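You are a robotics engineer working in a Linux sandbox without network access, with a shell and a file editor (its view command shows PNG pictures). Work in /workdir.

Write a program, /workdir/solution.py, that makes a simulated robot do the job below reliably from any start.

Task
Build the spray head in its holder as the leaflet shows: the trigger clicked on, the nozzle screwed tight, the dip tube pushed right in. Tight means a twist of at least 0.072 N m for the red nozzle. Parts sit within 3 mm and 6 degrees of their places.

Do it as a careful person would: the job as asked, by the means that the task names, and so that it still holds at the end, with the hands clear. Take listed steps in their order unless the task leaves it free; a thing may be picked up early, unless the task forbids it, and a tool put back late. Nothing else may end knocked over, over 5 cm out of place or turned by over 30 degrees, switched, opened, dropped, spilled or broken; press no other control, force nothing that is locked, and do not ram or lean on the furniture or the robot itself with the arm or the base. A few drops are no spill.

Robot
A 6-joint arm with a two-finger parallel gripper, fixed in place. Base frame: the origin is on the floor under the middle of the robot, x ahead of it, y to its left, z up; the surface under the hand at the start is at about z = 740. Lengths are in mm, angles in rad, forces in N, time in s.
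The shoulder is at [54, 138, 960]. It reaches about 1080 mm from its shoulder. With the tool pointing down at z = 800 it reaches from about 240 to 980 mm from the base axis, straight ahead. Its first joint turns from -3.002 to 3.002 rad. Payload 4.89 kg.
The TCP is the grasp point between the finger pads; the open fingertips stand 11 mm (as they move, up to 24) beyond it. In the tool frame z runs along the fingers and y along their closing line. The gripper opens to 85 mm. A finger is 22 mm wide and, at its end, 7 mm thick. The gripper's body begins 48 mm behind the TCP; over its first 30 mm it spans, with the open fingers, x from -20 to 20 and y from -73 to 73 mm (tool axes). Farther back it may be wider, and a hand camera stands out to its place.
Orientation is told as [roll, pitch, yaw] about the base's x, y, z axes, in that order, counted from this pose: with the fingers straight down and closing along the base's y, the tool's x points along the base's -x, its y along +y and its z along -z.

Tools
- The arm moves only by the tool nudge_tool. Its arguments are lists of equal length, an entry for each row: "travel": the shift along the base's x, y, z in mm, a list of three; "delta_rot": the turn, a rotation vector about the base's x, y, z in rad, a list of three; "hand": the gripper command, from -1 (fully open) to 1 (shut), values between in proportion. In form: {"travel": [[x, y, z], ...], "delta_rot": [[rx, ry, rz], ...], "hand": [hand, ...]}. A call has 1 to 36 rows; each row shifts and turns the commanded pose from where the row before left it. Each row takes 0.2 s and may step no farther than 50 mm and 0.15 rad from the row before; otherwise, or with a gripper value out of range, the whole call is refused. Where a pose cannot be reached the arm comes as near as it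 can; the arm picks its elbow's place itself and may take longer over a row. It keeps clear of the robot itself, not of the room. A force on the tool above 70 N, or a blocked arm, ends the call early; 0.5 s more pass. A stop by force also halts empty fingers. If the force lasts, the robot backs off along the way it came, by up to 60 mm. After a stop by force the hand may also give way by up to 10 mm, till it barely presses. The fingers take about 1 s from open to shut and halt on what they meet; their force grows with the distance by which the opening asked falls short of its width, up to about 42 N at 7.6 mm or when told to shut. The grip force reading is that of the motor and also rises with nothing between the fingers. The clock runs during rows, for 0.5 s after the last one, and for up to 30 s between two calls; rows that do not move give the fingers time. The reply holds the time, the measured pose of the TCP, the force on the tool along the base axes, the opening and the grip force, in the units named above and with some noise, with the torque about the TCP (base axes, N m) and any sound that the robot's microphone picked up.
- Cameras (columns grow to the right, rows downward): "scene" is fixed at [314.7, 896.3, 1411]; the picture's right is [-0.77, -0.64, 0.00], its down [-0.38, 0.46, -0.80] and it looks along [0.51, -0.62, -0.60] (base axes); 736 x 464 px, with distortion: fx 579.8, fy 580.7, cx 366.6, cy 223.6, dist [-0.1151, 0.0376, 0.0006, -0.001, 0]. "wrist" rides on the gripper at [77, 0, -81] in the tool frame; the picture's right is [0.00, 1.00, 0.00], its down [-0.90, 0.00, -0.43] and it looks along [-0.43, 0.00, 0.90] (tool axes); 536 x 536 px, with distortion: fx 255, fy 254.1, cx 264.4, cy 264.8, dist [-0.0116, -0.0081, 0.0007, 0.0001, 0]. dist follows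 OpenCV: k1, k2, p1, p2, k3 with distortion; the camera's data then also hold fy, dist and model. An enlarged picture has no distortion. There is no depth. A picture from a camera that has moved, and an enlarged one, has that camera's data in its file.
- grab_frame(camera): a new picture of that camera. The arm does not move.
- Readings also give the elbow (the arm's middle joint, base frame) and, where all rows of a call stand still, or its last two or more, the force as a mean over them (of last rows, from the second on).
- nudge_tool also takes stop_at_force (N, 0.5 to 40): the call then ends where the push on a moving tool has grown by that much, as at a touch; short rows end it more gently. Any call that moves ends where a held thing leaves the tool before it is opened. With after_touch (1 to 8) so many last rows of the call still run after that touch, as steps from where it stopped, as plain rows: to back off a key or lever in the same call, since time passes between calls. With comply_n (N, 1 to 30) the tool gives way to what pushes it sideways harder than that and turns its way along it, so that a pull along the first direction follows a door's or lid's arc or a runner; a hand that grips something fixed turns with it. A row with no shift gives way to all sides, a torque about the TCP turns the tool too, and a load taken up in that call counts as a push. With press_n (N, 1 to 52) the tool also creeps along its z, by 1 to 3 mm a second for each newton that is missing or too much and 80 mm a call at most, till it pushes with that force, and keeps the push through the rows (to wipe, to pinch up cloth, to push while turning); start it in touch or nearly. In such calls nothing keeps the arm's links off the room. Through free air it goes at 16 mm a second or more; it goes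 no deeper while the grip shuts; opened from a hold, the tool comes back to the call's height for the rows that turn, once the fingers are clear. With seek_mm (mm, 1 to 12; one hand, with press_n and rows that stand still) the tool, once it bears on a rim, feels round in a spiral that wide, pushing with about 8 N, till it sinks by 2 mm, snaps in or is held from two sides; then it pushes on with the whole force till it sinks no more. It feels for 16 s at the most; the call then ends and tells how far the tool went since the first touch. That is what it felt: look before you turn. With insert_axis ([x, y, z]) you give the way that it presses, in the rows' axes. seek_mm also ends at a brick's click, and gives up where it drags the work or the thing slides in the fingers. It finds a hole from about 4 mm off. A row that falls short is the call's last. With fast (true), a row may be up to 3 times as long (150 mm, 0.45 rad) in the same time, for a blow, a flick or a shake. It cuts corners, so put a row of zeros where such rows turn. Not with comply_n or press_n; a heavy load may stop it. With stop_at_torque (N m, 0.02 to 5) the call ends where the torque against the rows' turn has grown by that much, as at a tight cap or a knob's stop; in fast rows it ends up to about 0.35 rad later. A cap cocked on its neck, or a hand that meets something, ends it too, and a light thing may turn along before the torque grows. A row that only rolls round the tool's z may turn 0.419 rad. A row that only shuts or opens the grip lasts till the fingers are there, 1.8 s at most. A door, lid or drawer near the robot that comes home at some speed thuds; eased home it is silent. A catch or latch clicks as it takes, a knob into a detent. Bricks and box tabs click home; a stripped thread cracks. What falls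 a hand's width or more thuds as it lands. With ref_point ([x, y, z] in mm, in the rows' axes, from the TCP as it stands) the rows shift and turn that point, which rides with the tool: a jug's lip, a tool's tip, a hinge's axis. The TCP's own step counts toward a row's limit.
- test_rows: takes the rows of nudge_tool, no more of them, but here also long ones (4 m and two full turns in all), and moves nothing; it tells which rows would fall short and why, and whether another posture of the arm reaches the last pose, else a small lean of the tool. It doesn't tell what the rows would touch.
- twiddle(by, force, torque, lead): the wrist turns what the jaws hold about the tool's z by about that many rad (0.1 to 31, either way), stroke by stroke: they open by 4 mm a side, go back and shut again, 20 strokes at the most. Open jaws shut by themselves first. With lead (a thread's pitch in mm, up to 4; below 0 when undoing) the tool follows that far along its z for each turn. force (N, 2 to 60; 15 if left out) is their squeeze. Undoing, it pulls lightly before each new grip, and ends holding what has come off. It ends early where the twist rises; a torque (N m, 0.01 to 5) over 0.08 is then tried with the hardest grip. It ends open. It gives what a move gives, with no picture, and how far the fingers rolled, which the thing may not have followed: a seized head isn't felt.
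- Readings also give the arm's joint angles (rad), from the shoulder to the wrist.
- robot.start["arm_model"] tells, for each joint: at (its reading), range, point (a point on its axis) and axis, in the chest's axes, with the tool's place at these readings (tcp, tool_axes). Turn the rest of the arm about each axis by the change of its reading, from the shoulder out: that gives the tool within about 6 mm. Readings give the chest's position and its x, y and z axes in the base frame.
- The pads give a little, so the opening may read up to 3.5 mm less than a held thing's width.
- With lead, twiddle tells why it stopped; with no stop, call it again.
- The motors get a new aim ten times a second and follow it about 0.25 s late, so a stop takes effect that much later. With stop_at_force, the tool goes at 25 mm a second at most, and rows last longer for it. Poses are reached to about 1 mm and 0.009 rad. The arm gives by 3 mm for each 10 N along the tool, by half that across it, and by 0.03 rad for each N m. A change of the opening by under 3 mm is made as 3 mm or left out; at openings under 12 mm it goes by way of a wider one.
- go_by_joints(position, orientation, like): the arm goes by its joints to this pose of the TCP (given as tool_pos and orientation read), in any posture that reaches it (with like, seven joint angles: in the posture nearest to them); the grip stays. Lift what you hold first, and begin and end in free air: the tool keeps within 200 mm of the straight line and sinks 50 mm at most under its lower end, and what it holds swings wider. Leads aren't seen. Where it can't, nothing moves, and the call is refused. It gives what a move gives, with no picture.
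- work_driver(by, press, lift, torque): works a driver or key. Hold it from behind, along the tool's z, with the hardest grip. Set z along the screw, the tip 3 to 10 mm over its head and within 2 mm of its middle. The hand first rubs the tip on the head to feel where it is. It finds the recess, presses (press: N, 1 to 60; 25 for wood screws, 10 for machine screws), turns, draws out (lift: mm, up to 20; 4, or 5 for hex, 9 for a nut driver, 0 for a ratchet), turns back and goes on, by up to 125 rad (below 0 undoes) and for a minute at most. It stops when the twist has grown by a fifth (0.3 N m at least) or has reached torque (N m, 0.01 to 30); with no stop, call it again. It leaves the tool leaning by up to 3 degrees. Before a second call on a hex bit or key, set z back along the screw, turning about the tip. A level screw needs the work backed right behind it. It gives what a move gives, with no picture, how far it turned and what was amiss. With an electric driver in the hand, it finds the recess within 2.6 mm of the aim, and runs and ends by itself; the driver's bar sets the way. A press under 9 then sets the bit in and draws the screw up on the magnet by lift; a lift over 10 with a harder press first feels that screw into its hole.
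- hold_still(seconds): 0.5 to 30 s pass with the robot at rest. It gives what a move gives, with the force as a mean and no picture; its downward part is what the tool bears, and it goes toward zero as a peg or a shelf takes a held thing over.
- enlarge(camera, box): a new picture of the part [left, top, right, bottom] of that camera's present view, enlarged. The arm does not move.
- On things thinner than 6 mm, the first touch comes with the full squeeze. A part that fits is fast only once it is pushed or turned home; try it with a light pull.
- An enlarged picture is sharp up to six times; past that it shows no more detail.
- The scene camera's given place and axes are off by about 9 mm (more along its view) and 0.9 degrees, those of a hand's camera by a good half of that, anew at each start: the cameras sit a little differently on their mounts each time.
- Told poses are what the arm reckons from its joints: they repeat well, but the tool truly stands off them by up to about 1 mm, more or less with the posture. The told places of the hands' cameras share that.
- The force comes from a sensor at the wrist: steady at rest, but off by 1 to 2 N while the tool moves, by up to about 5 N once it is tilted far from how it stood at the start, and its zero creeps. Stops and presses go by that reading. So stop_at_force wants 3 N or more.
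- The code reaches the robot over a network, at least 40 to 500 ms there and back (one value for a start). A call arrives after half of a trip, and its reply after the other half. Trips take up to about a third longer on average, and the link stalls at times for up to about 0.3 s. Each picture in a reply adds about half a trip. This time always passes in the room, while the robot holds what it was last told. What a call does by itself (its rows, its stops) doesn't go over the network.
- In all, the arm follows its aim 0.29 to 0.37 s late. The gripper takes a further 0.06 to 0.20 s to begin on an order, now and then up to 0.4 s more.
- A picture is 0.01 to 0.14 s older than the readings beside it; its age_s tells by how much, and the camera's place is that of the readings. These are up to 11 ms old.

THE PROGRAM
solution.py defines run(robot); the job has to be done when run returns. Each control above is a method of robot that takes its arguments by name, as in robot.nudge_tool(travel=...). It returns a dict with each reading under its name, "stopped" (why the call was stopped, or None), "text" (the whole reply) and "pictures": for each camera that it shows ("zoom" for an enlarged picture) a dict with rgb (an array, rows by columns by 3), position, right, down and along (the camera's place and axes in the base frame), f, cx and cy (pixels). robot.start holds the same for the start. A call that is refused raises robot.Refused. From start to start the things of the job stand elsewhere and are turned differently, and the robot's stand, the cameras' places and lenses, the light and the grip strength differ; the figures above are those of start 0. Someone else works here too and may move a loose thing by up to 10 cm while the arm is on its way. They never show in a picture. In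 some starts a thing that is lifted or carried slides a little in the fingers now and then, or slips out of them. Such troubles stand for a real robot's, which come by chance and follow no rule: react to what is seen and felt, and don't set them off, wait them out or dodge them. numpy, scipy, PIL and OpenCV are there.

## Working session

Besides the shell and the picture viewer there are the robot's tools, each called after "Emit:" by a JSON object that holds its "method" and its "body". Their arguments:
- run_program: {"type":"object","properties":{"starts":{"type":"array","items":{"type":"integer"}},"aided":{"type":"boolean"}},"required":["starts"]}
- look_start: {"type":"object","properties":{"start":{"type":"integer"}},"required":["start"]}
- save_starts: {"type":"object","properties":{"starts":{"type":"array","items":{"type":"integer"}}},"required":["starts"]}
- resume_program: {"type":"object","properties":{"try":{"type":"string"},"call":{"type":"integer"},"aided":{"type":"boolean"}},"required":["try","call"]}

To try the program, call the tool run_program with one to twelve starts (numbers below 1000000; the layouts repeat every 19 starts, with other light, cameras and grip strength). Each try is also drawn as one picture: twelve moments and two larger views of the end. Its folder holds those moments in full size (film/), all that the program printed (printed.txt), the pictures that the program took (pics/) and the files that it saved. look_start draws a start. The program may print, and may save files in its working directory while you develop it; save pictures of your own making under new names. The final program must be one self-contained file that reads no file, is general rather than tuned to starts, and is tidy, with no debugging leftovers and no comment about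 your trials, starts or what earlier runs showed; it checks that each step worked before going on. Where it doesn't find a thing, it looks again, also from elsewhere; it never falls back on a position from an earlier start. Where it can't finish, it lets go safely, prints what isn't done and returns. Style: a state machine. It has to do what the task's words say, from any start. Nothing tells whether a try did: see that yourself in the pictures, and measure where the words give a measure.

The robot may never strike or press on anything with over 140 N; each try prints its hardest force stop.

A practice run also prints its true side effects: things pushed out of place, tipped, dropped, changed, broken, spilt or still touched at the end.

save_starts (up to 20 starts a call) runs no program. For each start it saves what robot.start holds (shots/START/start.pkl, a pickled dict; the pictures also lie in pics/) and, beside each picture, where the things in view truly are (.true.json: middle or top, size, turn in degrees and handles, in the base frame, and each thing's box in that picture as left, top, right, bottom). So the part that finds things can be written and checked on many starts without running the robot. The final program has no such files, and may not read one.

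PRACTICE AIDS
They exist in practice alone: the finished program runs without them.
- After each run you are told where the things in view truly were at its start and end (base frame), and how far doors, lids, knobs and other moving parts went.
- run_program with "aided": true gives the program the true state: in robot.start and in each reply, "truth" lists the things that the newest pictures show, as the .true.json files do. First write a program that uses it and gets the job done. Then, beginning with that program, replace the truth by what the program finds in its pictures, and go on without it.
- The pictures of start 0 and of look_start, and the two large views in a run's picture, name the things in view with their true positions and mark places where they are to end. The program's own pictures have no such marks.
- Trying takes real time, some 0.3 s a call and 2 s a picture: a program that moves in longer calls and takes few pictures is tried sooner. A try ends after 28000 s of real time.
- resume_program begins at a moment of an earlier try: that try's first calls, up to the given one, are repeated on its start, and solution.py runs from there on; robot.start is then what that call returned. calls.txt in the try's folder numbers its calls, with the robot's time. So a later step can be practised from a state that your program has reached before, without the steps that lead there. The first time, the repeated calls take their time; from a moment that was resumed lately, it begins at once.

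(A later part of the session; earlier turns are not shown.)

```bash
cd /workdir && cat src/f_job.py | head -270
```

```text
# ---------------------------------------------------------------- the job

# seat: the part's final pose on its base. Counted out along the seat's z, it stands free of the base at clear,
# has entered it at entered and is set on at loose. mouth: the piece of the base that it is lined up with.
Step = namedtuple("Step", "part base seat clear entered loose mouth")
CYLINDER_MOUTH, BARREL_MOUTH = (CYLINDER_TOP[:3, 3], 15), (BARREL_TOP[:3, 3], 14)
STEPS = [
    Step("body", "holder", shift(-77.2, 0, 24.3), 10, 2.5, 0, None),
    Step("spring", "body", shift(24, 0, 20), 24, 21, 17.8, CYLINDER_MOUTH),
    Step("piston", "body", shift(24, 0, 33.6), 10.4, 6, 0, CYLINDER_MOUTH),
    Step("trigger", "body", shift(11.5, 0, 46.4), 25.6, 3.7, 1.2, BARREL_MOUTH),
    Step("pin", "body", shift(0, 0, 57.7), 14.3, 7, 0, BARREL_MOUTH),
    Step("nozzle", "body", shift(0, 0, 60), 18, 7.2, 4.7, BARREL_MOUTH),
    Step("tube", "holder", shift(-77.2, 0, 24.3) @ COLLAR @ shift(0, 0, 8), 27, 7.5, 5, None),
]
CAMERA_SIDES = {"trigger": (-1, 0, 0), "tube": (0, 0, 1)}  # in the part's frame: from where the camera sees most
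SIDESTEPS = [(0, 0), (0, 0.7), (0, -0.7), (1, 0), (-1, 0), (0, 1.4), (0, -1.4), (1.8, 0.4), (-1.8, -0.4)]
BODY_SIDESTEPS = [(-0.7, 0), (-1.5, 0), (0.1, 0), (-0.7, 1), (-0.7, -1), (0.9, 0), (-2.3, 0)]  # its back slides in best
STANDPOINTS = [((0, 0), (70, 95), (70, -95)), ((20, 25), (120, 40), (20, -70))]  # of the camera: back, left
OPEN = 85.0
NOZZLE_TORQUE = 0.12
POOR = -2  # the merit of a hold that is only taken for want of any other
MOST_DETOURS = 14  # setbacks and changes of grip, for each part


class Job:
    """The state machine: each state is a method that returns the next one."""

    def __init__(self, robot):
        self.arm = Arm(robot)
        self.world = World(board_in_scene(robot.start["pictures"]["scene"]).pose)
        self.built = []
        self.held = None                # the part's pose in the hand's frame
        self.slack = 0                  # how far off that may be
        self.hold = self.place = None   # where the part is gripped, and where it is let go
        self.for_seat = False           # whether that place is its seat
        self.fastened = False           # whether its click, twist or push has been felt
        self.holder_known = False
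        self.detours = self.surveys = 0

    def run(self):
        state = self.calibrate
        state = getattr(self, 'resumed', state)  #DBG
        while state:
            dstate(self, state)  #DBG
            try:
                state = state()
            except (Setback, self.arm.robot.Refused, ValueError, LookupError, cv2.error) as setback:
                dtrace(setback)  #DBG
                last_resorts = {self.give_up: self.set_free, self.set_free: None}
                state = last_resorts.get(state, self.after_setback(setback, self.recover))

    def after_setback(self, what, state):
        """The state to go on with, unless too much has gone wrong."""
        print(f"setback: {what}")
        dbg(f"setback: {what}")  #DBG
        self.detours += 1
        return state if self.detours <= MOST_DETOURS else self.give_up

    @property
    def step(self):
        return STEPS[len(self.built)] if len(self.built) < len(STEPS) else None

    @property
    def seat(self):
        return self.world.poses[self.step.base] @ self.step.seat

    @property
    def from_seat(self):
        """Where the held part is, counted from its seat; z runs out of the seat."""
        return apply(inv(self.seat) @ self.arm.pose @ self.held, SHAPES[self.step.part].middle) - SHAPES[self.step.part].middle

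    @property
    def fastening(self):
        """The state that makes the part fast, or None if it only lies in its seat."""
        return {"trigger": self.click_trigger, "nozzle": self.screw_nozzle, "tube": self.push_tube}.get(self.step.part)

    @property
    def loose_things(self):
        return [name for name in KINDS if name not in self.built and (self.held is None or name != self.step.part)]

    @property
    def gripping(self):
        return self.held is not None and self.arm.width > 1.2

    @property
    def width_as_planned(self):
        return -3.8 < self.arm.width - self.hold.grasp.width < 2

    def over_seat(self, out, dx=0.0, dy=0.0):
        """The hand pose that holds the part this far out from its seat."""
        return self.seat @ shift(dx, dy, out) @ self.place.pose @ inv(self.held)

    # ---- moving and looking

    def boxes(self, opened):
        """The room that the hand takes up to an opening, or else with the part that it holds."""
        if self.held is None:
            return hand_boxes(self.arm.width, max(opened, self.arm.width))
        corners = apply(self.held, SHAPES[self.step.part].corners)
        corners[:, 1] = abs(corners[:, 1])
        part = np.c_[corners.min(0) * (1, 0, 1) - self.slack * np.array((1, 0, 1)), corners.max(0) + self.slack]
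        return np.r_[hand_boxes(self.arm.width, self.arm.width), [part.ravel()]]

    def travel(self, goal):
        if self.held is not None and not self.gripping:
            raise Setback("the part has left the fingers")
        self.arm.move(*Space(self.world).route(self.arm.aim, goal, self.boxes(0)) or [goal])

    def look_at(self, point, radius, height, back=0, left=0):
        self.travel(Space(self.world).viewpoint(point, height, back, left, self.boxes(OPEN)))
        if self.held is None and self.arm.width < OPEN - 3:
            self.arm.set_grip(OPEN)
        return self.arm.look(point, radius)

    def shot(self, view, name, focus=None):
        """A picture and a thing's shape, with the other things marked as standing in the way."""
        world, view = self.world, copy(view)
        point = world.middle(name) if name in world.poses else self.arm.pose[:3, 3]
        near = [other for other in KINDS if other in world.poses and norm(world.middle(other) - point) < 150]
        view.focus = focus
        view.blockers = view.blockers + [(SHAPES[other], world.poses[other]) for other in near if other != name]
        if self.held is not None and name != self.step.part:
            view.blockers.append((SHAPES[self.step.part], view.hand @ self.held))
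        return view, SHAPES[name]

    def study(self, name):
        """Looks at a thing from three sides, and updates its pose and those of its close neighbours."""
        world, shape, point = self.world, SHAPES[name], self.world.middle(name)
        pose, standpoints = world.poses[name], STANDPOINTS[self.detours // 2 % 2]
        for first in standpoints:
            wides = [self.look_at(point, shape.radius + 100, 250, *first)]
            world.put(name, pose)
            world.recheck(wides[0], name)
            if name in world.poses:
                break
        else:
            world.mirages.append((name, point))
            raise Setback(f"the {name} is not where it was")
        neighbours = [other for other in self.loose_things if other in world.poses and other not in (name, "holder")]
        for other in neighbours:
            if wides[0].shows(wides[0].project(world.middle(other))):
                world.recheck(wides[0], other)
        point, radius = world.middle(name), shape.radius + 8
        close = [other for other in neighbours
                 if other in world.poses and name != "holder" and world.distance(name, other) < 40]
        views = [self.arm.look(point, radius)]
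        for back, left in [standpoint for standpoint in standpoints if standpoint != first]:
            views.append(self.look_at(point, radius, 220, back, left))
            wides += [self.arm.look(point, shape.radius + 80)] if close else []
        fit = world.examine(name, [self.shot(view, name)[0] for view in views], point)
        dbg('study', name, close, fit.support, pp(fit.pose), 'middle', apply(fit.pose, shape.middle), tr(name))  #DBG
        dov(name, [self.shot(view, name)[0] for view in views], [(shape, fit.pose)])  #DBG
        if fit.support < 0.5:
            world.mirages.append((name, point))
            world.forget(name)
            raise Setback(f"what looked like the {name} is something else")
        world.put(name, fit.pose)
        for other in close:
            fit = world.settle(other, wides, world.poses[other])
            if fit.support - world.unlikeliness(other, fit.pose) > 0.6:
                world.put(other, fit.pose)

    def confirm(self, view, name, focus=None):
        """Corrects a thing's place on its level from one close picture; it must not have moved far."""
        pose = self.world.poses[name]
        if focus and len(self.shot(view, name, focus)[0].edges(SHAPES[name], pose, 450)[0]) < 40:
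            focus = None
        turns = focus is None and not (KINDS[name].is_round and abs(pose[2, 2]) > 0.7)
        fit = locate([self.shot(view, name, focus)], pose, (2, 2, 0, 0, 0, 0.02 * turns))
        dbg('confirm', name, focus is not None, round(fit.support, 2), (fit.pose - pose)[:3, 3], rotvec(fit.pose @ inv(pose))[2])  #DBG
        dov('confirm' + name, [self.shot(view, name, focus)[0]], [(SHAPES[name], fit.pose)])  #DBG
        if fit.support < 0.45:
            raise Setback(f"the {name} has moved")
        self.world.put(name, fit.pose)

    def check_in_hand(self):
        """Measures how the part sits between the pads: as it was gripped, or slid and tipped."""
        name, shape = self.step.part, SHAPES[self.step.part]
        views = [self.arm.look(apply(self.arm.pose @ self.held, middle), radius + 12)
                 for middle, radius in shape.ends or [(shape.middle, shape.radius)]]
        shots = [(self.shot(view, name)[0].in_frame(view.hand), shape) for view in views]
        firm = locate(shots, self.held, (2, 0.3, 0, 0.01, 0, 0.02))
        slid = locate(shots, firm.pose, (1, 0.3, 5, 0.01, 0.15, 0.02))
        for fit in (firm, slid):  #DBG
            dbg('in hand', name, round(fit.support, 2), apply(fit.pose, shape.middle) - apply(self.held, shape.middle), rotvec(fit.pose @ inv(self.held)))  #DBG
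        fit = slid if slid.support > firm.support + 1.5 / shape.radius else firm  # a small part's depth is unsure
        dov('hand' + name, [s[0] for s in shots], [(shape, fit.pose)])  #DBG
        if fit.support < 0.45 or not self.width_as_planned:
            self.slack, self.for_seat = 10 + shape.radius / 3, False
            raise Setback(f"the {name} is not held as planned")
        self.held = fit.pose

    def line_up(self, wanted, measure):
        """Brings the hand to the pose that wanted() gives, which each call of measure() makes more exact."""
        for _ in range(3):
            before = wanted()
            measure()
            dbg('line up', (wanted() - before)[:3, 3], rotvec(wanted() @ inv(before)))  #DBG
            self.arm.move(wanted())
            if norm((wanted() - before)[:3, 3]) < 1.2:
                break

    def let_go(self, pose):
        """Opens the fingers round a part that now rests at this pose, and draws them clear of it."""
        name, arm = self.step.part, self.arm
        arm.set_grip(self.place.opening)
        self.held, self.slack = None, 0
        self.world.put(name, pose)
        if arm.feel(-arm.aim[:3, 2] * Space(self.world).standoff(arm.aim, self.place.opening), 4) > 2:
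            raise Setback(f"the fingers caught on the {name}")

    def draw_out(self):
        """Takes the held part off its seat, if it is on it, along the way in."""
        step, arm = self.step, self.arm
        if step.base in self.world.poses and norm(self.from_seat[:2]) < 6 and -10 < self.from_seat[2] < step.clear + 2:
            if step.part == "nozzle" and self.from_seat[2] < step.loose - 1:
                arm.screw(-20, 3 * NOZZLE_TORQUE)
                arm.set_grip(0)
            if arm.feel(self.seat[:3, 2] * max(step.clear + 3 - self.from_seat[2], 1), 2) > 2:
                raise Setback(f"the {step.part} is stuck")

    def retreat(self):
        """Lifts the hand clear of everything, with the part if it still has it."""
        arm = self.arm
        if self.gripping:
            self.draw_out()
        elif self.held is not None:
            name, point = self.step.part, apply(arm.pose @ self.held, SHAPES[self.step.part].middle)
            self.world.put(name, self.world.standing(name, KINDS[name].stances[0], point))
            self.held, self.slack = None, 0
        elif arm.pose[2, 3] < BOARD_Z + 120:
            arm.feel(-arm.aim[:3, 2] * 25, 4)
        rise = np.clip(BOARD_Z + 160 - arm.pose[2, 3], 2, 80)
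        too_far = max(posture(raised(arm.aim, rise)).stretch - 805, 0)
        arm.feel(UP * rise + too_far * unit((SHOULDER - arm.aim[:3, 3]) * (1, 1, 0)), 4)

    def resting_place(self):
        """The best place to put the held part down."""
        name, space = self.step.part, Space(self.world)
        for stance in KINDS[name].stances:
            places = [place for pose in space.resting_poses(name, stance, self.arm.pose[:3, 3])
                      for place in space.releases(name, pose, self.hold.grasp)]
            if places:
                return max(places, key=lambda place: place.merit)
        raise Setback(f"there is no place to put the {name} down")

    def seat_places(self, space, grasps):
        """The holds at the seat that these grasps allow. Their poses are counted from the seat."""
        name, lifted = self.step.part, raised(self.seat @ shift(0, 0, self.step.loose), 1.5)
        poses = [pose for pose in likenesses(name, lifted) if pose[:3, 2] @ lifted[:3, 2] > 0.9]
        places = space.holds(poses, [grasp for grasp in grasps if grasp.fits], 1.0)
        places = [place for place in places if place.grasp.hand[:3, 0] @ CAMERA_SIDES.get(name, 0 * UP) >= 0] or places
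        return [place._replace(pose=inv(lifted) @ place.pose) for place in places]

    # ---- states

    def calibrate(self):
        """Finds where the camera truly sits on the hand, from pictures of the pads."""
        shots = []
        for width in (70, 30):
            self.arm.set_grip(width)
            view = self.arm.look(apply(self.arm.pose, (5, 0, 5)), width / 2 + 22)
            view = view.in_frame(view.hand)
            view.blockers = []
            shots.append((view, pads(self.arm.width)))
        rough = search(shots, np.eye(4), (14, 12, 16, 0, 0, 0), 4)
        fit = refine(shots, rough, np.array((10, 10, 10, 0.03, 0.03, 0.03)), (9, 7, 5, 3, 2.5, 2.5))
```

```bash
cd /workdir && cat src/f_job.py | tail -n +271
```

```text
        dbg('calibration', fit.support)  #DBG
        if fit.support < 0.7:
            raise Setback("the pads do not show clearly")
        self.arm.mount = inv(fit.pose) @ self.arm.mount
        return self.survey

    def survey(self):
        """Looks over the whole workplace for the things that are missing, each time from other places."""
        world = self.world
        radius = 150 + 20 * min(self.surveys, 2)
        height, back, left = [(320, 30, 0), (300, 90, 60), (340, 0, -60)][self.surveys % 3]
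        self.surveys += 1
        tiles = [(-100, -240), (-100, 0), (-100, 240), (90, 240), (90, 0), (90, -240)]
        views = [self.look_at(apply(world.poses["board"], (x, y, 0)), radius, height, back, left) for x, y in tiles]
        world.learn_fixtures(views)
        world.scan(views, [name for name in self.loose_things if name not in world.poses])
        dbg('survey', {n: world.middle(n).round() for n in world.poses})  #DBG
        for name in ("holder", self.step.part):
            if name in self.loose_things and name not in world.poses:
                raise Setback(f"the {name} is not to be seen")
        return self.find

    def find(self):
        if not self.step:
            return self.finish
        names = ["holder"] * (not self.holder_known) + [self.step.part] * (self.held is None)
        if any(name not in self.world.poses for name in names):
            return self.survey
        for name in names:
            self.study(name)
            self.holder_known = True
        return self.plan if self.held is None else self.replan

    def plan(self):
        """Chooses a grasp with which the part can be built in, or else a place where it can be gripped anew."""
        name = self.step.part
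        space, poses = Space(self.world, name), likenesses(name, self.world.poses[name])
        places = self.seat_places(space, GRASPS[name])
        pairs = [(hold, place) for place in places for hold in space.holds(poses, [place.grasp]) if hold.merit > POOR]
        self.for_seat = bool(pairs)
        if not pairs:
            holds = [hold for hold in space.holds(poses, GRASPS[name]) if hold.merit > POOR]
            if not holds and self.detours < MOST_DETOURS / 2 and space.shove(name):
                return self.shove
            holds = holds or space.holds(poses, GRASPS[name], 0.2)
            pairs = space.regrasps(name, holds, [place.grasp for place in places])
        if not pairs:
            raise Setback(f"there is no room to grip the {name}")
        self.hold, self.place = max(pairs, key=lambda pair: pair[0].merit + pair[1].merit)
        dbg('plan', self.for_seat, [g is self.hold.grasp for g in GRASPS[name]].index(True), self.hold.merit, self.hold.opening, pp(self.hold.pose @ self.hold.grasp.hand), self.place.merit, pp(self.place.pose @ self.place.grasp.hand))  #DBG
        return self.pick

    def replan(self):
        """With the part in the hand after a setback: tries its seat once more, or else puts it down."""
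        places = self.seat_places(Space(self.world), [self.hold.grasp]) if self.for_seat else []
        self.for_seat = False
        self.place = places[0] if places else self.resting_place()
        return self.carry if places else self.put_down

    def shove(self):
        """Pushes a part that lies too close to something else out into the open."""
        name, arm = self.step.part, self.arm
        first, last = Space(self.world, name).shove(name)
        standoff = Space(self.world).standoff(first, 0)
        dbg('shove', pp(first), pp(last))  #DBG
        self.detours += 1
        arm.set_grip(0)
        self.travel(backed(first, standoff))
        if arm.feel(-UP * standoff, 3) > 1.5:
            raise Setback(f"the fingers met something on the way down to the {name}")
        arm.follow(between(arm.aim, last, 2.5), stop_at_force=12)
        self.world.put(name, shift(*0.5 * (last - first)[:3, 3]) @ self.world.poses[name])
        arm.feel(UP * (standoff + 10), 4)
        return self.find

    def pick(self):
        name, arm, world, hold = self.step.part, self.arm, self.world, self.hold
        world.put(name, hold.pose)
        space, hand, wide = Space(world), hold.pose @ hold.grasp.hand, hold.opening + 10
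        lift = max(1.4 - space.over_ground(hand, hand_boxes(hold.grasp.width, hold.opening)), 0)
        standoff = space.standoff(hand, wide)

        def ready():
            return backed(raised(world.poses[name] @ hold.grasp.hand, lift), standoff)

        arm.set_grip(wide)
        self.travel(ready())
        self.line_up(ready, lambda: self.confirm(arm.look(world.middle(name), SHAPES[name].radius + 8), name))
        arm.set_grip(hold.opening)
        short = arm.feel(hand[:3, 2] * standoff, 3)
        if short > 2.5:
            world.snags.append(hand)
            raise Setback(f"the fingers met something on the way down to the {name}")
        arm.set_grip(0)
        dbg('gripped', arm.width, 'of', hold.grasp.width, 'short', short, 'standoff', standoff, arm.force, arm.reading['ft_torque'])  #DBG
        if not self.width_as_planned:
            world.snags.append(hand)
            arm.set_grip(hold.opening)
            raise Setback(f"the {name} is not between the fingers")
        self.held, self.fastened = inv(backed(ready(), short - standoff)) @ world.poses[name], False
        world.forget(name)
        self.draw_out()
        if arm.feel(UP * 25, 5) > 2:
            raise Setback(f"the {name} is caught on something")
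        return self.carry if self.for_seat else self.put_down

    def put_down(self):
        """Rests the part on the board, to be gripped anew."""
        arm, hover = self.arm, 12 + SHAPES[self.step.part].radius / 4 + self.slack
        self.detours += 1
        self.travel(raised(self.place.pose, hover) @ inv(self.held))
        if not arm.feel(-UP * (hover - 7), 3):
            arm.feel(-UP * (20 + self.slack), 1)
        dbg('put down', (arm.pose @ self.held - self.place.pose)[:3, 3])  #DBG
        self.let_go(self.place.pose)
        return self.find if self.detours <= MOST_DETOURS else self.give_up

    def carry(self):
        """Brings the part over its seat and lines it up there."""
        step, arm = self.step, self.arm
        lift, radius = {"body": (5, 45), "trigger": (5, 45), "tube": (40, 130)}.get(step.part, (5, 30))

        def ready():
            return raised(self.over_seat(step.clear + 3), lift)

        def measure():
            self.check_in_hand()
            self.confirm(arm.look(apply(self.seat, (0, 0, step.clear)), radius), step.base, step.mouth)

        self.check_in_hand()
        self.travel(raised(ready(), 25))
        if arm.feel(-UP * 25, 3) > 1.5:
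            raise Setback(f"the {step.part} met something above its seat")
        self.line_up(ready, measure)
        return self.lay_tube if step.part == "tube" else self.insert

    def lay_tube(self):
        """Lowers the tube into the guide's slot. Where it lands on the funnel, it is tried a little to the side."""
        arm, holder, out = self.arm, self.world.poses["holder"], 19  # the tip is under the trigger by then
        if arm.feel(-UP * 28, 3) > 1.5:
            raise Setback("the tube met something above the guide")
        for aside in (0, 0.8, -0.8, 1.6, -1.6, 2.4, -2.4):
            self.world.put("holder", holder @ shift(0, aside, 0))
            arm.move(raised(self.over_seat(out), 12))
            short = arm.feel(-UP * 12)
            dbg('lay', aside, short, arm.force)  #DBG
            if short < 1.2:
                return self.insert
            arm.move(raised(self.over_seat(out), 12))
        raise Setback("the tube does not go into the guide")

    def insert(self):
        """Eases the part in. Where it lands on a rim, it is lifted off and tried a little to the side."""
        step, arm, way = self.step, self.arm, -self.seat[:3, 2]
        out, arm.clicks = self.from_seat[2], 0
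        for dx, dy in BODY_SIDESTEPS if step.part == "body" else SIDESTEPS:
            arm.move(self.over_seat(out, dx, dy))
            short = arm.feel(way * (out - step.loose + 2.5 * (step.part != "spring")), 1)
            dbg('insert', dx, dy, short, 'out', self.from_seat[2], arm.force)  #DBG
            if not self.gripping:
                raise Setback("the part has left the fingers")
            if self.from_seat[2] < step.entered:
                return self.fastening or self.release
            out = step.clear + 3
            arm.move(self.over_seat(out, dx, dy), step=4)
            self.check_in_hand()
        raise Setback(f"the {step.part} does not go in")

    def click_trigger(self):
        if not self.arm.clicks:
            self.arm.press(-self.seat[:3, 2], 32, 5)
        self.fastened = self.arm.clicks > 0
        return self.release

    def screw_nozzle(self):
        self.fastened = self.arm.screw(25, NOZZLE_TORQUE) or self.arm.screw(15, NOZZLE_TORQUE)
        return self.release

    def push_tube(self):
        """Pushes the tube to the bottom of its socket, with less force than would slide the holder."""
        self.fastened = self.arm.press(-self.seat[:3, 2], 7, 10)
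        return self.release

    def release(self):
        self.let_go(self.seat)
        return self.inspect

    def inspect(self):
        """Makes sure by pictures that the part sits in its place. If it sits badly, it is fitted anew."""
        step, world = self.step, self.world
        name, shape = step.part, SHAPES[step.part]
        world.put(name, self.seat)
        for standpoints in STANDPOINTS:
            views = [self.look_at(world.middle(name), shape.radius + 12, 230, back, left) for back, left in standpoints]
            base = locate([self.shot(view, step.base) for view in views], world.poses[step.base], (2, 2, 0, 0, 0, 0.02))
            dbg('base', base.support, (base.pose - world.poses[step.base])[:3, 3], rotvec(base.pose @ inv(world.poses[step.base]))[2])  #DBG
            if base.support > 0.5:
                world.put(step.base, base.pose)
            shots, home = [self.shot(view, name) for view in views], self.seat
            fit = locate(shots, home, (2.5, 2.5, 2.5, 0.03, 0.03, 0.03), 20)
            offset = inv(home) @ fit.pose
            across, along = np.split(apply(offset, shape.middle) - shape.middle, [2])
            dbg('AFTER', name, fit.support, world.presence(shots, name, fit.pose), across, along, np.arccos(offset[2, 2]), self.fastened, tr(name), tr('body'))  #DBG
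            dov('after' + name, [s[0] for s in shots], [(shape, fit.pose)])  #DBG
            if ((self.fastened or not self.fastening) and world.presence(shots, name, fit.pose) > 0.42
                    and norm(across) < 3 and norm(along) < 2.2 and offset[2, 2] > np.cos(0.1)):
                world.mount(name, step.base, fit.pose)
                self.built.append(name)
                self.detours = 0
                return self.find
        fits = [locate(shots, home @ shift(0, 0, out), (4, 4, 4, 0.2, 0.2, 0.1)) for out in (3, 8, 13)]
        fit = max([fit] + fits, key=lambda fit: world.presence(shots, name, fit.pose))
        if world.presence(shots, name, fit.pose) > 0.42:
            world.put(name, fit.pose)
            return self.after_setback(f"the {name} is not home", self.plan)
        world.put(name, world.standing(name, KINDS[name].stances[0], world.middle(name)))
        self.holder_known = False
        return self.after_setback(f"the {name} is not in its place", self.find)

    def finish(self):
        """A last look at the whole head."""
        views = [self.look_at(self.world.middle("body"), 70, 260, 70, left) for left in (95, -95)]
        amiss = []
        for name in ("body", "trigger", "nozzle"):
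            shots = [self.shot(view, name) for view in views]
            fit = locate(shots, self.world.poses[name], (2, 2, 1, 0, 0, 0.02))
            dbg('FINAL', name, fit.support, self.world.presence(shots, name, fit.pose), tr(name))  #DBG
            if self.world.presence(shots, name, fit.pose) < 0.42:
                amiss.append(name)
        dbg('FINAL', tr('holder'), tr('tube'))  #DBG
        print("not done, out of place: " + ", ".join(amiss) if amiss else "done: the spray head is built")

    def recover(self):
        """Gets the hand into free air. A part that was lost over its seat may have fallen into it."""
        carried = self.held is not None
        over_seat = carried and self.step.base in self.world.poses and norm(self.from_seat[:2]) < 15
        self.holder_known &= not (carried and self.gripping)
        self.retreat()
        if over_seat and self.held is None:
            return self.inspect
        return self.find if self.surveys else self.calibrate

    def give_up(self):
        print("not done: " + (", ".join(step.part for step in STEPS[len(self.built):]) or "the last check"))
        self.retreat()
        if self.held is not None:
            self.place = self.resting_place()
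            self.put_down()
            self.retreat()

    def set_free(self):
        """The last resort: lowers what the hand holds until it rests, lets go and moves clear."""
        if self.gripping:
            self.arm.feel(-UP * (self.arm.pose[2, 3] - TABLE_Z), 3)
            self.arm.set_grip(self.hold.opening)
        self.arm.feel(UP * 80, 4)
```

```bash
cd /workdir && cat src/d_arm.py src/a_geom.py
```

```text
# ---------------------------------------------------------------- the arm

SHOULDER = np.array([60.0, 0.0, 960.0])
NOZZLE_PITCH = 2.0


def hand_command(width):
    return float(np.clip(1 - width / 42.6, -1, 1))


Posture = namedtuple("Posture", "base stretch roll sideways joints")


def posture(hand):
    """Base angle, shoulder-to-wrist distance, wrist roll, sideways lean and wrist joint places for a hand pose."""
    axis = hand[:3, 2]
    wrist = hand[:3, 3] - 242.2 * axis
    base = heading(wrist - SHOULDER) - np.arcsin(134 / max(norm((wrist - SHOULDER)[:2]), 135))
    side = np.array([-np.sin(base), np.cos(base), 0])
    knuckle = unit(np.cross(side, axis))
    level = np.cross(axis, knuckle)
    roll = np.arctan2(np.cross(level, hand[:3, 1]) @ axis, level @ hand[:3, 1])
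    joints = wrist + np.cumsum([0 * side, 99.7 * knuckle, -67 * side, -67 * side], 0)
    return Posture(base, norm(joints[-1] - SHOULDER), roll, axis @ side, joints)


def reachable(hand):
    arm = posture(hand)
    return 300 < arm.stretch < 809 and abs(arm.roll) < 2.95 and abs(arm.sideways) < 0.8 and hand[2, 2] < -0.6


def split(hand):
    """A hand's orientation as a swing of its axis from straight down and a yaw inside the wrist's range."""
    axis = hand[:3, 2]
    swing = np.cross(-UP, axis)
    swing *= angle_between(-UP, axis) / max(norm(swing), 1e-9)
    base, _, roll, *_ = posture(hand)
    yaw = heading(-(turn(*-swing) @ hand)[:3, 0])
    return np.r_[hand[:3, 3], swing, base - roll + wrap(yaw - base + roll)]


def between(start, goal, step, turn_step=0.13):
    """Poses from start (left out) to goal, along a straight line."""
    a, b = split(start), split(goal)
    n = int(np.ceil(max(norm(b[:3] - a[:3]) / step, (norm(b[3:6] - a[3:6]) + abs(b[6] - a[6])) / turn_step, 1)))
    return [shift(*s[:3]) @ turn(*s[3:6]) @ hand_at((0, 0, 0), s[6]) for s in np.linspace(a, b, n + 1)[1:]]


class Arm:
    """Moves in absolute poses, the grip, and the wrist camera."""

    def __init__(self, robot):
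        self.robot = robot
        self.reading = robot.start
        self.aim = self.pose
        self.command = hand_command(self.width)
        self.mount = CAMERA_ON_HAND
        self.clicks = 0
        picture = robot.start["pictures"]["wrist"]
        self.lens = picture["f"], np.array([picture["cx"], picture["cy"]]), np.array(picture["rgb"].shape[1::-1])

    @property
    def pose(self):
        T = shift(*self.reading["tool_pos"])
        T[:3, :3] = Rotation.from_euler("xyz", self.reading["orientation"]).as_matrix()
        return T @ hand_at((0, 0, 0))

    @property
    def width(self):
        return self.reading["width"]

    @property
    def force(self):
        return np.array(self.reading["wrist_force"])

    def follow(self, poses, **options):
        """Runs through the poses, one a row. Returns why the arm stopped early, or None."""
        poses = [shift(*(pose[:3, 3].round(1) - pose[:3, 3])) @ pose for pose in poses]  # rows count in 0.1 mm
        for first in range(0, len(poses), 36):
            part = [self.aim] + poses[first:first + 36]
            self.reading = self.robot.nudge_tool(
                travel=[(b - a)[:3, 3].tolist() for a, b in zip(part, part[1:])],
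                delta_rot=[rotvec(b @ inv(a)).tolist() for a, b in zip(part, part[1:])],
                hand=[self.command] * (len(part) - 1), **options)
            self.clicks += any(sound in str(self.reading.get("heard")) for sound in ("snap", "click"))
            if self.reading["stopped"]:
                self.aim = self.pose
                if "left the tool" in self.reading["stopped"]:
                    raise Setback("the part has left the fingers")
                return self.reading["stopped"]
            self.aim = part[-1]
        return None

    def move(self, *goals, step=40.0):
        """Moves through free air, and makes sure that the hand got there."""
        poses = [self.aim]
        for goal in goals:
            upright = norm((goal - poses[-1])[:2, 3]) < 2
            poses += between(poses[-1], goal, min(step, 15) if upright else step) + [goal]
        stopped = self.follow(poses[1:])
        if stopped or norm((self.pose - goals[-1])[:3, 3]) > 4:
            self.aim = self.pose
            raise Setback(f"a move fell short ({stopped})")
        self.aim = shift(*(0.25 * (self.pose - self.aim)[:3, 3]).round(1)) @ self.aim  # keeps track of any drift

    def give_way(self, way):
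        """Takes away the push along a direction."""
        self.follow([shift(*way * ((self.pose - self.aim)[:3, 3] @ way)) @ self.aim])

    def feel(self, offset, step=1.5):
        """Shifts the hand slowly, as far as the offset or a touch. Returns how far short a touch has left it.

        The force reading is only steady at rest, so a stop counts once a small further push meets resistance.
        """
        start, goal, way, free = self.aim, shift(*offset) @ self.aim, unit(offset), self.force
        for _ in range(5):
            stopped = self.follow(between(self.aim, goal, step) + [goal], stop_at_force=6)
            if stopped:
                self.aim = shift(*(way * ((self.pose - start)[:3, 3] @ way)).round(1)) @ start
                self.follow([shift(*1.3 * way) @ self.aim])
            if (free - self.force) @ way > 2 or norm(free - self.force) > 5:
                self.give_way(way)
                break
            if not stopped or (goal - self.aim)[:3, 3] @ way < 0.3:
                return 0.0
        return max((goal - self.pose)[:3, 3] @ way, 0.0)

    def press(self, way, force, travel):
        """Pushes on in small steps until a click, or up to this force or travel. Returns whether it met the force."""
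        start, free, clicks, push = self.pose, self.force, self.clicks, 0.0
        while self.clicks == clicks and push < force and (self.pose - start)[:3, 3] @ way < travel:
            if self.follow([shift(*way * (0.8 - 0.8 * way[2])) @ self.aim] * 2):
                break
            push = (free - self.force) @ way
            dbg('press', (self.pose - start)[:3, 3], push, self.force, self.reading['ft_torque'], self.width)  #DBG
        self.give_way(way)
        return push >= force

    def screw(self, angle, torque):
        """Turns what is held along its thread (back, if angle < 0). Returns whether the twist reached the torque."""
        self.reading = self.robot.twiddle(by=angle, force=15, torque=torque, lead=float(np.copysign(NOZZLE_PITCH, angle)))
        dbg('twiddled', {k: self.reading.get(k) for k in ('stopped', 'heard', 'fingers rolled', 'strokes', 'width')})  #DBG
        self.aim, self.command = self.pose, hand_command(self.width)
        return "torque asked" in str(self.reading["stopped"])

    def set_grip(self, width):
        self.command = hand_command(width)
        self.follow([self.aim])

    def look(self, point, radius):
        """An enlarged picture of a ball round a point."""
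        q = apply(inv(self.pose @ self.mount), point)
        f, centre, size = self.lens
        half = np.clip(f * radius * norm(q) / q[2] ** 2, size.min() / 12, size.min() / 2)
        middle = np.clip(f * q[:2] / q[2] + centre, half, size - half)
        box = [int(round(edge)) for edge in (*(middle - half), *(middle + half))]
        return View(self.robot.enlarge(camera="wrist", box=box)["pictures"]["zoom"], self.mount, self.width)
"""Builds the spray head in its holder, step by step as the leaflet shows.

Parts are found by colour and then located by fitting their outlines to enlarged
pictures of the wrist camera. A state machine (Job) picks, fits and checks one
part after the other. Lengths are in mm, poses are 4 x 4 matrices in the base frame.
"""
from collections import namedtuple
from copy import copy
from itertools import product

import cv2
import numpy as np
from numpy.linalg import inv, norm
from scipy.spatial import ConvexHull, cKDTree
from scipy.spatial.transform import Rotation

UP = np.array([0.0, 0.0, 1.0])
TABLE_Z = 740.0
BOARD_Z = TABLE_Z + 8.7


class Setback(Exception):
    """A step did not go as planned; the state machine looks again and retries."""


# ---------------------------------------------------------------- geometry

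def shift(*offset):
    T = np.eye(4)
    T[:3, 3] = offset
    return T


def turn(*rotvec):
    T = np.eye(4)
    T[:3, :3] = cv2.Rodrigues(np.array(rotvec, float))[0]
    return T


def apply(T, points):
    return np.asarray(points, float) @ T[:3, :3].T + T[:3, 3]


def rotvec(T):
    return Rotation.from_matrix(T[:3, :3]).as_rotvec()


def unit(v):
    return v / norm(v, axis=-1, keepdims=True)


def wrap(angle):
    return (angle + np.pi) % (2 * np.pi) - np.pi


def heading(v):
    return np.arctan2(v[1], v[0])


def angle_between(a, b):
    return np.arccos(np.clip(unit(a) @ unit(b), -1, 1))


def placed(point, yaw=0.0, pitch=0.0):
    return shift(*point) @ turn(0, 0, yaw) @ turn(0, pitch, 0)


def raised(pose, height):
    return shift(0, 0, height) @ pose


def backed(hand, distance):
    return hand @ shift(0, 0, -distance)


def hand_at(point, yaw=0.0, lean=0.0):
    """Hand pose. The camera looks along yaw; with lean > 0 the fingers point that way too."""
    return placed(point, yaw, np.pi - lean)


# ---------------------------------------------------------------- shapes

def block(x, y, z, bevel=0.0):
    """Corner points of a box, with rounded edges if bevel is given."""
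    rounding = unit(np.array([(1, 0, 0), (0, 1, 0), (0, 0, 1), (1, 1, 0), (1, 0, 1), (0, 1, 1.0)])) - 1
    return np.unique([np.array([cx, cy, cz]) + bevel * r * (sx, sy, sz)
                      for sx, cx in zip((-1, 1), sorted(x))
                      for sy, cy in zip((-1, 1), sorted(y))
                      for sz, cz in zip((-1, 1), sorted(z)) for r in rounding], axis=0)


def lathe(profile, frame=np.eye(4), sides=40):
    """Points of a round solid about the frame's z, from (radius, height) pairs."""
    a = np.arange(sides) * 2 * np.pi / sides
    return apply(frame, np.concatenate([np.c_[r * np.cos(a), r * np.sin(a), 0 * a + z] for r, z in profile]))


def prism(outline, y):
    return np.array([(x, side, z) for x, z in outline for side in y], float)


class Shape:
    """A union of convex solids, with rings (the rims of bores) drawn on it.

    The ends (balls: middle, radius) of a long thing count more in a fit, for only they tell where it lies lengthwise.
    """

    def __init__(self, solids, rings=(), ends=()):
        edges, self.planes, skin = [], [], []
        for points in solids:
            hull = ConvexHull(points)
            normals = hull.equations[:, :3]
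            for face, (corners, neighbours) in enumerate(zip(hull.simplices, hull.neighbors)):
                for k, other in enumerate(neighbours):
                    if other > face and normals[face] @ normals[other] < 0.99999:
                        edges.append((points[corners[k - 1]], points[corners[k - 2]], normals[face], normals[other]))
            self.planes.append(np.unique(hull.equations.round(4), axis=0))
            skin += [self._cover(points[corners]) for corners in hull.simplices]
        for radius, frame in rings:
            ring = lathe([(radius, 0)], frame)
            edges += [(a, b, frame[:3, 2], frame[:3, 2]) for a, b in zip(ring, np.roll(ring, 1, 0))]
        self.a, self.b, self.left, self.right = np.array(edges).transpose(1, 0, 2)
        fold = (self.left * self.right).sum(1)
        self.sharp = (fold < np.cos(np.radians(38))) | (fold > 0.999999)
        self.solids, self.rings, self.ends = solids, rings, list(ends)
        self.corners = np.concatenate(solids)
        self.middle = (self.corners.min(0) + self.corners.max(0)) / 2
        self.radius = norm(self.corners - self.middle, axis=1).max()
        skin = np.concatenate(skin)
        cell = np.clip(self.radius / 40, 1.5, 3)
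        self.skin = skin[np.unique(np.round(skin / cell), axis=0, return_index=True)[1]]
        self.landmarks, gaps = np.zeros((70, 3)), np.full(len(self.skin), np.inf)
        for landmark in self.landmarks:  # each as far as can be from those before
            landmark[:] = self.skin[gaps.argmax()]
            gaps = np.minimum(gaps, norm(self.skin - landmark, axis=1))

    @staticmethod
    def _cover(triangle):
        n = int(min(60, norm(triangle - np.roll(triangle, 1, 0), axis=1).max() / 2 + 1))
        i, j = np.triu_indices(n + 1)
        return np.c_[i, j - i, n - j] @ triangle / n

    def hides(self, points, eye, margin=-0.12):
        """Which of the points this shape hides from the eye (all in the shape's frame)."""
        hidden = np.zeros(len(points), bool)
        for planes in self.planes:
            rate = (eye - points) @ planes[:, :3].T
            meet = (margin - points @ planes[:, :3].T - planes[:, 3]) / np.where(rate == 0, 1e-12, rate)
            hidden |= np.where(rate < 0, meet, 0).max(1, initial=0) < np.where(rate >= 0, meet, 1).min(1, initial=1)
        for radius, frame in self.rings:  # what lies in a bore shows through its mouth
            inner, outer = apply(inv(frame), points), apply(inv(frame), eye)
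            mouth = inner + (outer - inner) * inner[:, 2:] / (inner[:, 2:] - outer[2])
            hidden &= (inner[:, 2] * outer[2] > 0) | (norm([inner[:, :2], mouth[:, :2]], axis=2).max(0) > radius - 0.3)
        return hidden

    def edges(self, eye, step):
        """Points, step apart, on the edges seen from the eye, and the edges' directions."""
        left = ((eye - self.a) * self.left).sum(1) > 0
        right = ((eye - self.a) * self.right).sum(1) > 0
        shown = (left != right) | (left & right & self.sharp)
        a, along = self.a[shown], (self.b - self.a)[shown]
        length = norm(np.cross(along, unit(eye - a)), axis=1)
        ends = np.cumsum(length)
        marks = np.arange(step / 2, length.sum(), step)
        k = np.searchsorted(ends, marks)
        points = a[k] + along[k] * (1 - (ends[k] - marks) / length[k])[:, None]
        seen = ~self.hides(points, eye)
        return points[seen], unit(along[k])[seen]


def mirrored(points):
    return [points, points * (1, -1, 1)]


def tip_reach(width):
    """How far the fingertips stand beyond the TCP at this opening."""
    return np.sqrt(57.15 ** 2 - (width / 2 - 6.1) ** 2) - 33.3


def pads(width):
    tip, arc = tip_reach(width), np.linspace(0, np.pi / 2, 7)
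    outline = [(side * (6.1 + 4.9 * np.cos(a)), tip - 4.9 + 4.9 * np.sin(a)) for side in (-1, 1) for a in arc]
    outline += [(-11, tip - 37.4), (11, tip - 37.4)]
    half = width / 2
    return Shape(mirrored(prism(outline, (half, half + 1.56))) + mirrored(prism(outline, (half + 1.56, half + 6.55))))


def hand_boxes(shut, opened):
    """The room that the hand takes between two openings, as rows of x, |y| and z ranges in its own frame."""
    inner, outer, tip, back = shut / 2, opened / 2, max(tip_reach(shut), tip_reach(opened)), tip_reach(opened)
    return np.array([
        (-11, 11, inner, outer + 6.6, back - 37, tip),          # pads
        (-8, 8, inner, outer + 10, back - 37, tip - 4),         # their backs
        (-8, 8, inner, outer + 14, back - 37, tip - 11),
        (-14.5, 14.5, inner, outer + 39, back - 58, tip - 37),  # finger joints
        (-20, 20, inner, 60, -48, tip - 52),                    # links
        (-20, 20, 0, 74, -100, -48),                            # palm
        (-42, 42, 0, 44, -200, -98),                            # flange
        (-56, -30, 0, 18, -123, -83),                           # plug
        (35, 100, 0, 22, -130, -84)])                           # camera


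def box_gap(points, boxes):
    """How near points in the hand's frame come to its boxes, up to 15 mm."""
    points = np.c_[points[:, 0], abs(points[:, 1]), points[:, 2]]
    low, high = boxes[:, ::2], boxes[:, 1::2]
    points = points[((points > low.min(0) - 15) & (points < high.max(0) + 15)).all(1)][:, None]
    return norm(np.maximum(low - points, points - high).clip(0), axis=2).min(initial=15)


def fingers(width):
    """The fingers as far as the wrist camera sees them."""
    return Shape([solid for box in hand_boxes(width, width)[:4] for solid in mirrored(block(*box.reshape(3, 2)))])


# Places in the pump body's frame: z runs up the barrel, x toward the collar.
BARREL_TOP = shift(0, 0, 72)
CYLINDER_TOP = shift(24, 0, 44)
COLLAR = shift(42, 0, 16.5) @ turn(0, np.pi / 2, 0)

SHAPES = {
    "board": Shape(
        [block((-134, 134), (-309, 309), (-0.1, 0)), block((10, 40), (-270, -157), (0, 7.5)),
         block((-90, -60), (157, 163), (0, 20.6))]
        + [block(x, (y - 4, y + 4), (0, top)) for y in (-130, -230)
           for x, top in (((-100, -60), 11.8), ((-88.5, -71.5), 16.5))]),
    "leaflet": Shape([prism([(0, 0), (135, 265), (192, 0)], (-210, 210))]),
    "holder": Shape(
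        [block((-105, 105), (-40, 40), (0, 8), 1.3), block((-98.8, -7), (-26.2, 26.2), (5, 24), 1.3),
         block((-98.8, -91.5), (-18.2, 18.2), (22, 34), 1), block((70, 80), (-12, 12), (6, 37.5))]
        + mirrored(block((-91.5, -43), (12.5, 18.2), (22, 34), 1))
        + mirrored(block((-32.7, -12.4), (17.1, 22.1), (22, 34), 1))
        + mirrored(block((-12.4, -7), (8, 22.1), (22, 34), 1))
        + mirrored(prism([(12, 36), (12, 45.8), (8, 45.8), (3.5, 40.5), (3.5, 36)], (70, 80))[:, [1, 0, 2]])),
    "body": Shape(
        [lathe([(7.5, 43), (7.5, 72)]), lathe([(10.8, -27), (10.8, 0)], CYLINDER_TOP),
         np.r_[block((-14, 8.2), (-12, 12), (2, 35), 1.5), block((-10.2, 8.2), (-12, 12), (35, 44.3), 1.5)],
         block((-14, 42), (-12, 12), (0, 18), 2), lathe([(16.45, 0), (16.45, 22)], COLLAR)],
        [(5.25, BARREL_TOP), (8.9, CYLINDER_TOP)]),
    "spring": Shape([lathe([(5.6, 0), (5.6, 13.6)])], [(4.3, turn(np.pi, 0, 0)), (4.3, shift(0, 0, 13.6))]),
    "piston": Shape([lathe([(7.6, 0), (7.6, 18)]), lathe([(4, 17), (4, 22.6), (3, 23.6)])]),
    "trigger": Shape(
        mirrored(block((-18.5, 1), (8, 11.6), (0, 13.2), 0.7))
        + [block((0, 3), (-11.55, 11.55), (2, 17.3), 0.7),
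           prism([(1, 17.2), (27.7, 17.6), (28.1, 12.3), (1, 12)], (-7.5, 7.5)),
           prism([(27.7, 17.6), (45.6, 22.4), (47.3, 17.4), (28.1, 12.3)], (-7.5, 7.5)),
           prism([(45.6, 22.4), (60.1, 30), (60.5, 26.4), (47.3, 17.4)], (-7.5, 7.5))]),
    "pin": Shape([lathe([(3.2, 0), (4, 0.9), (4, 19.1), (3.2, 20)])]),
    "nozzle": Shape([lathe([(10.5, 0), (10.5, 19.2), (9, 22)])], [(8.2, turn(np.pi, 0, 0))]),
    "tube": Shape([lathe([(3, 0), (3, 130)]), lathe([(4, 127), (6.45, 131), (6.45, 150), (5.2, 152)])],
                  ends=[((0, 0, 1), 7), ((0, 0, 139), 16)]),
}
```

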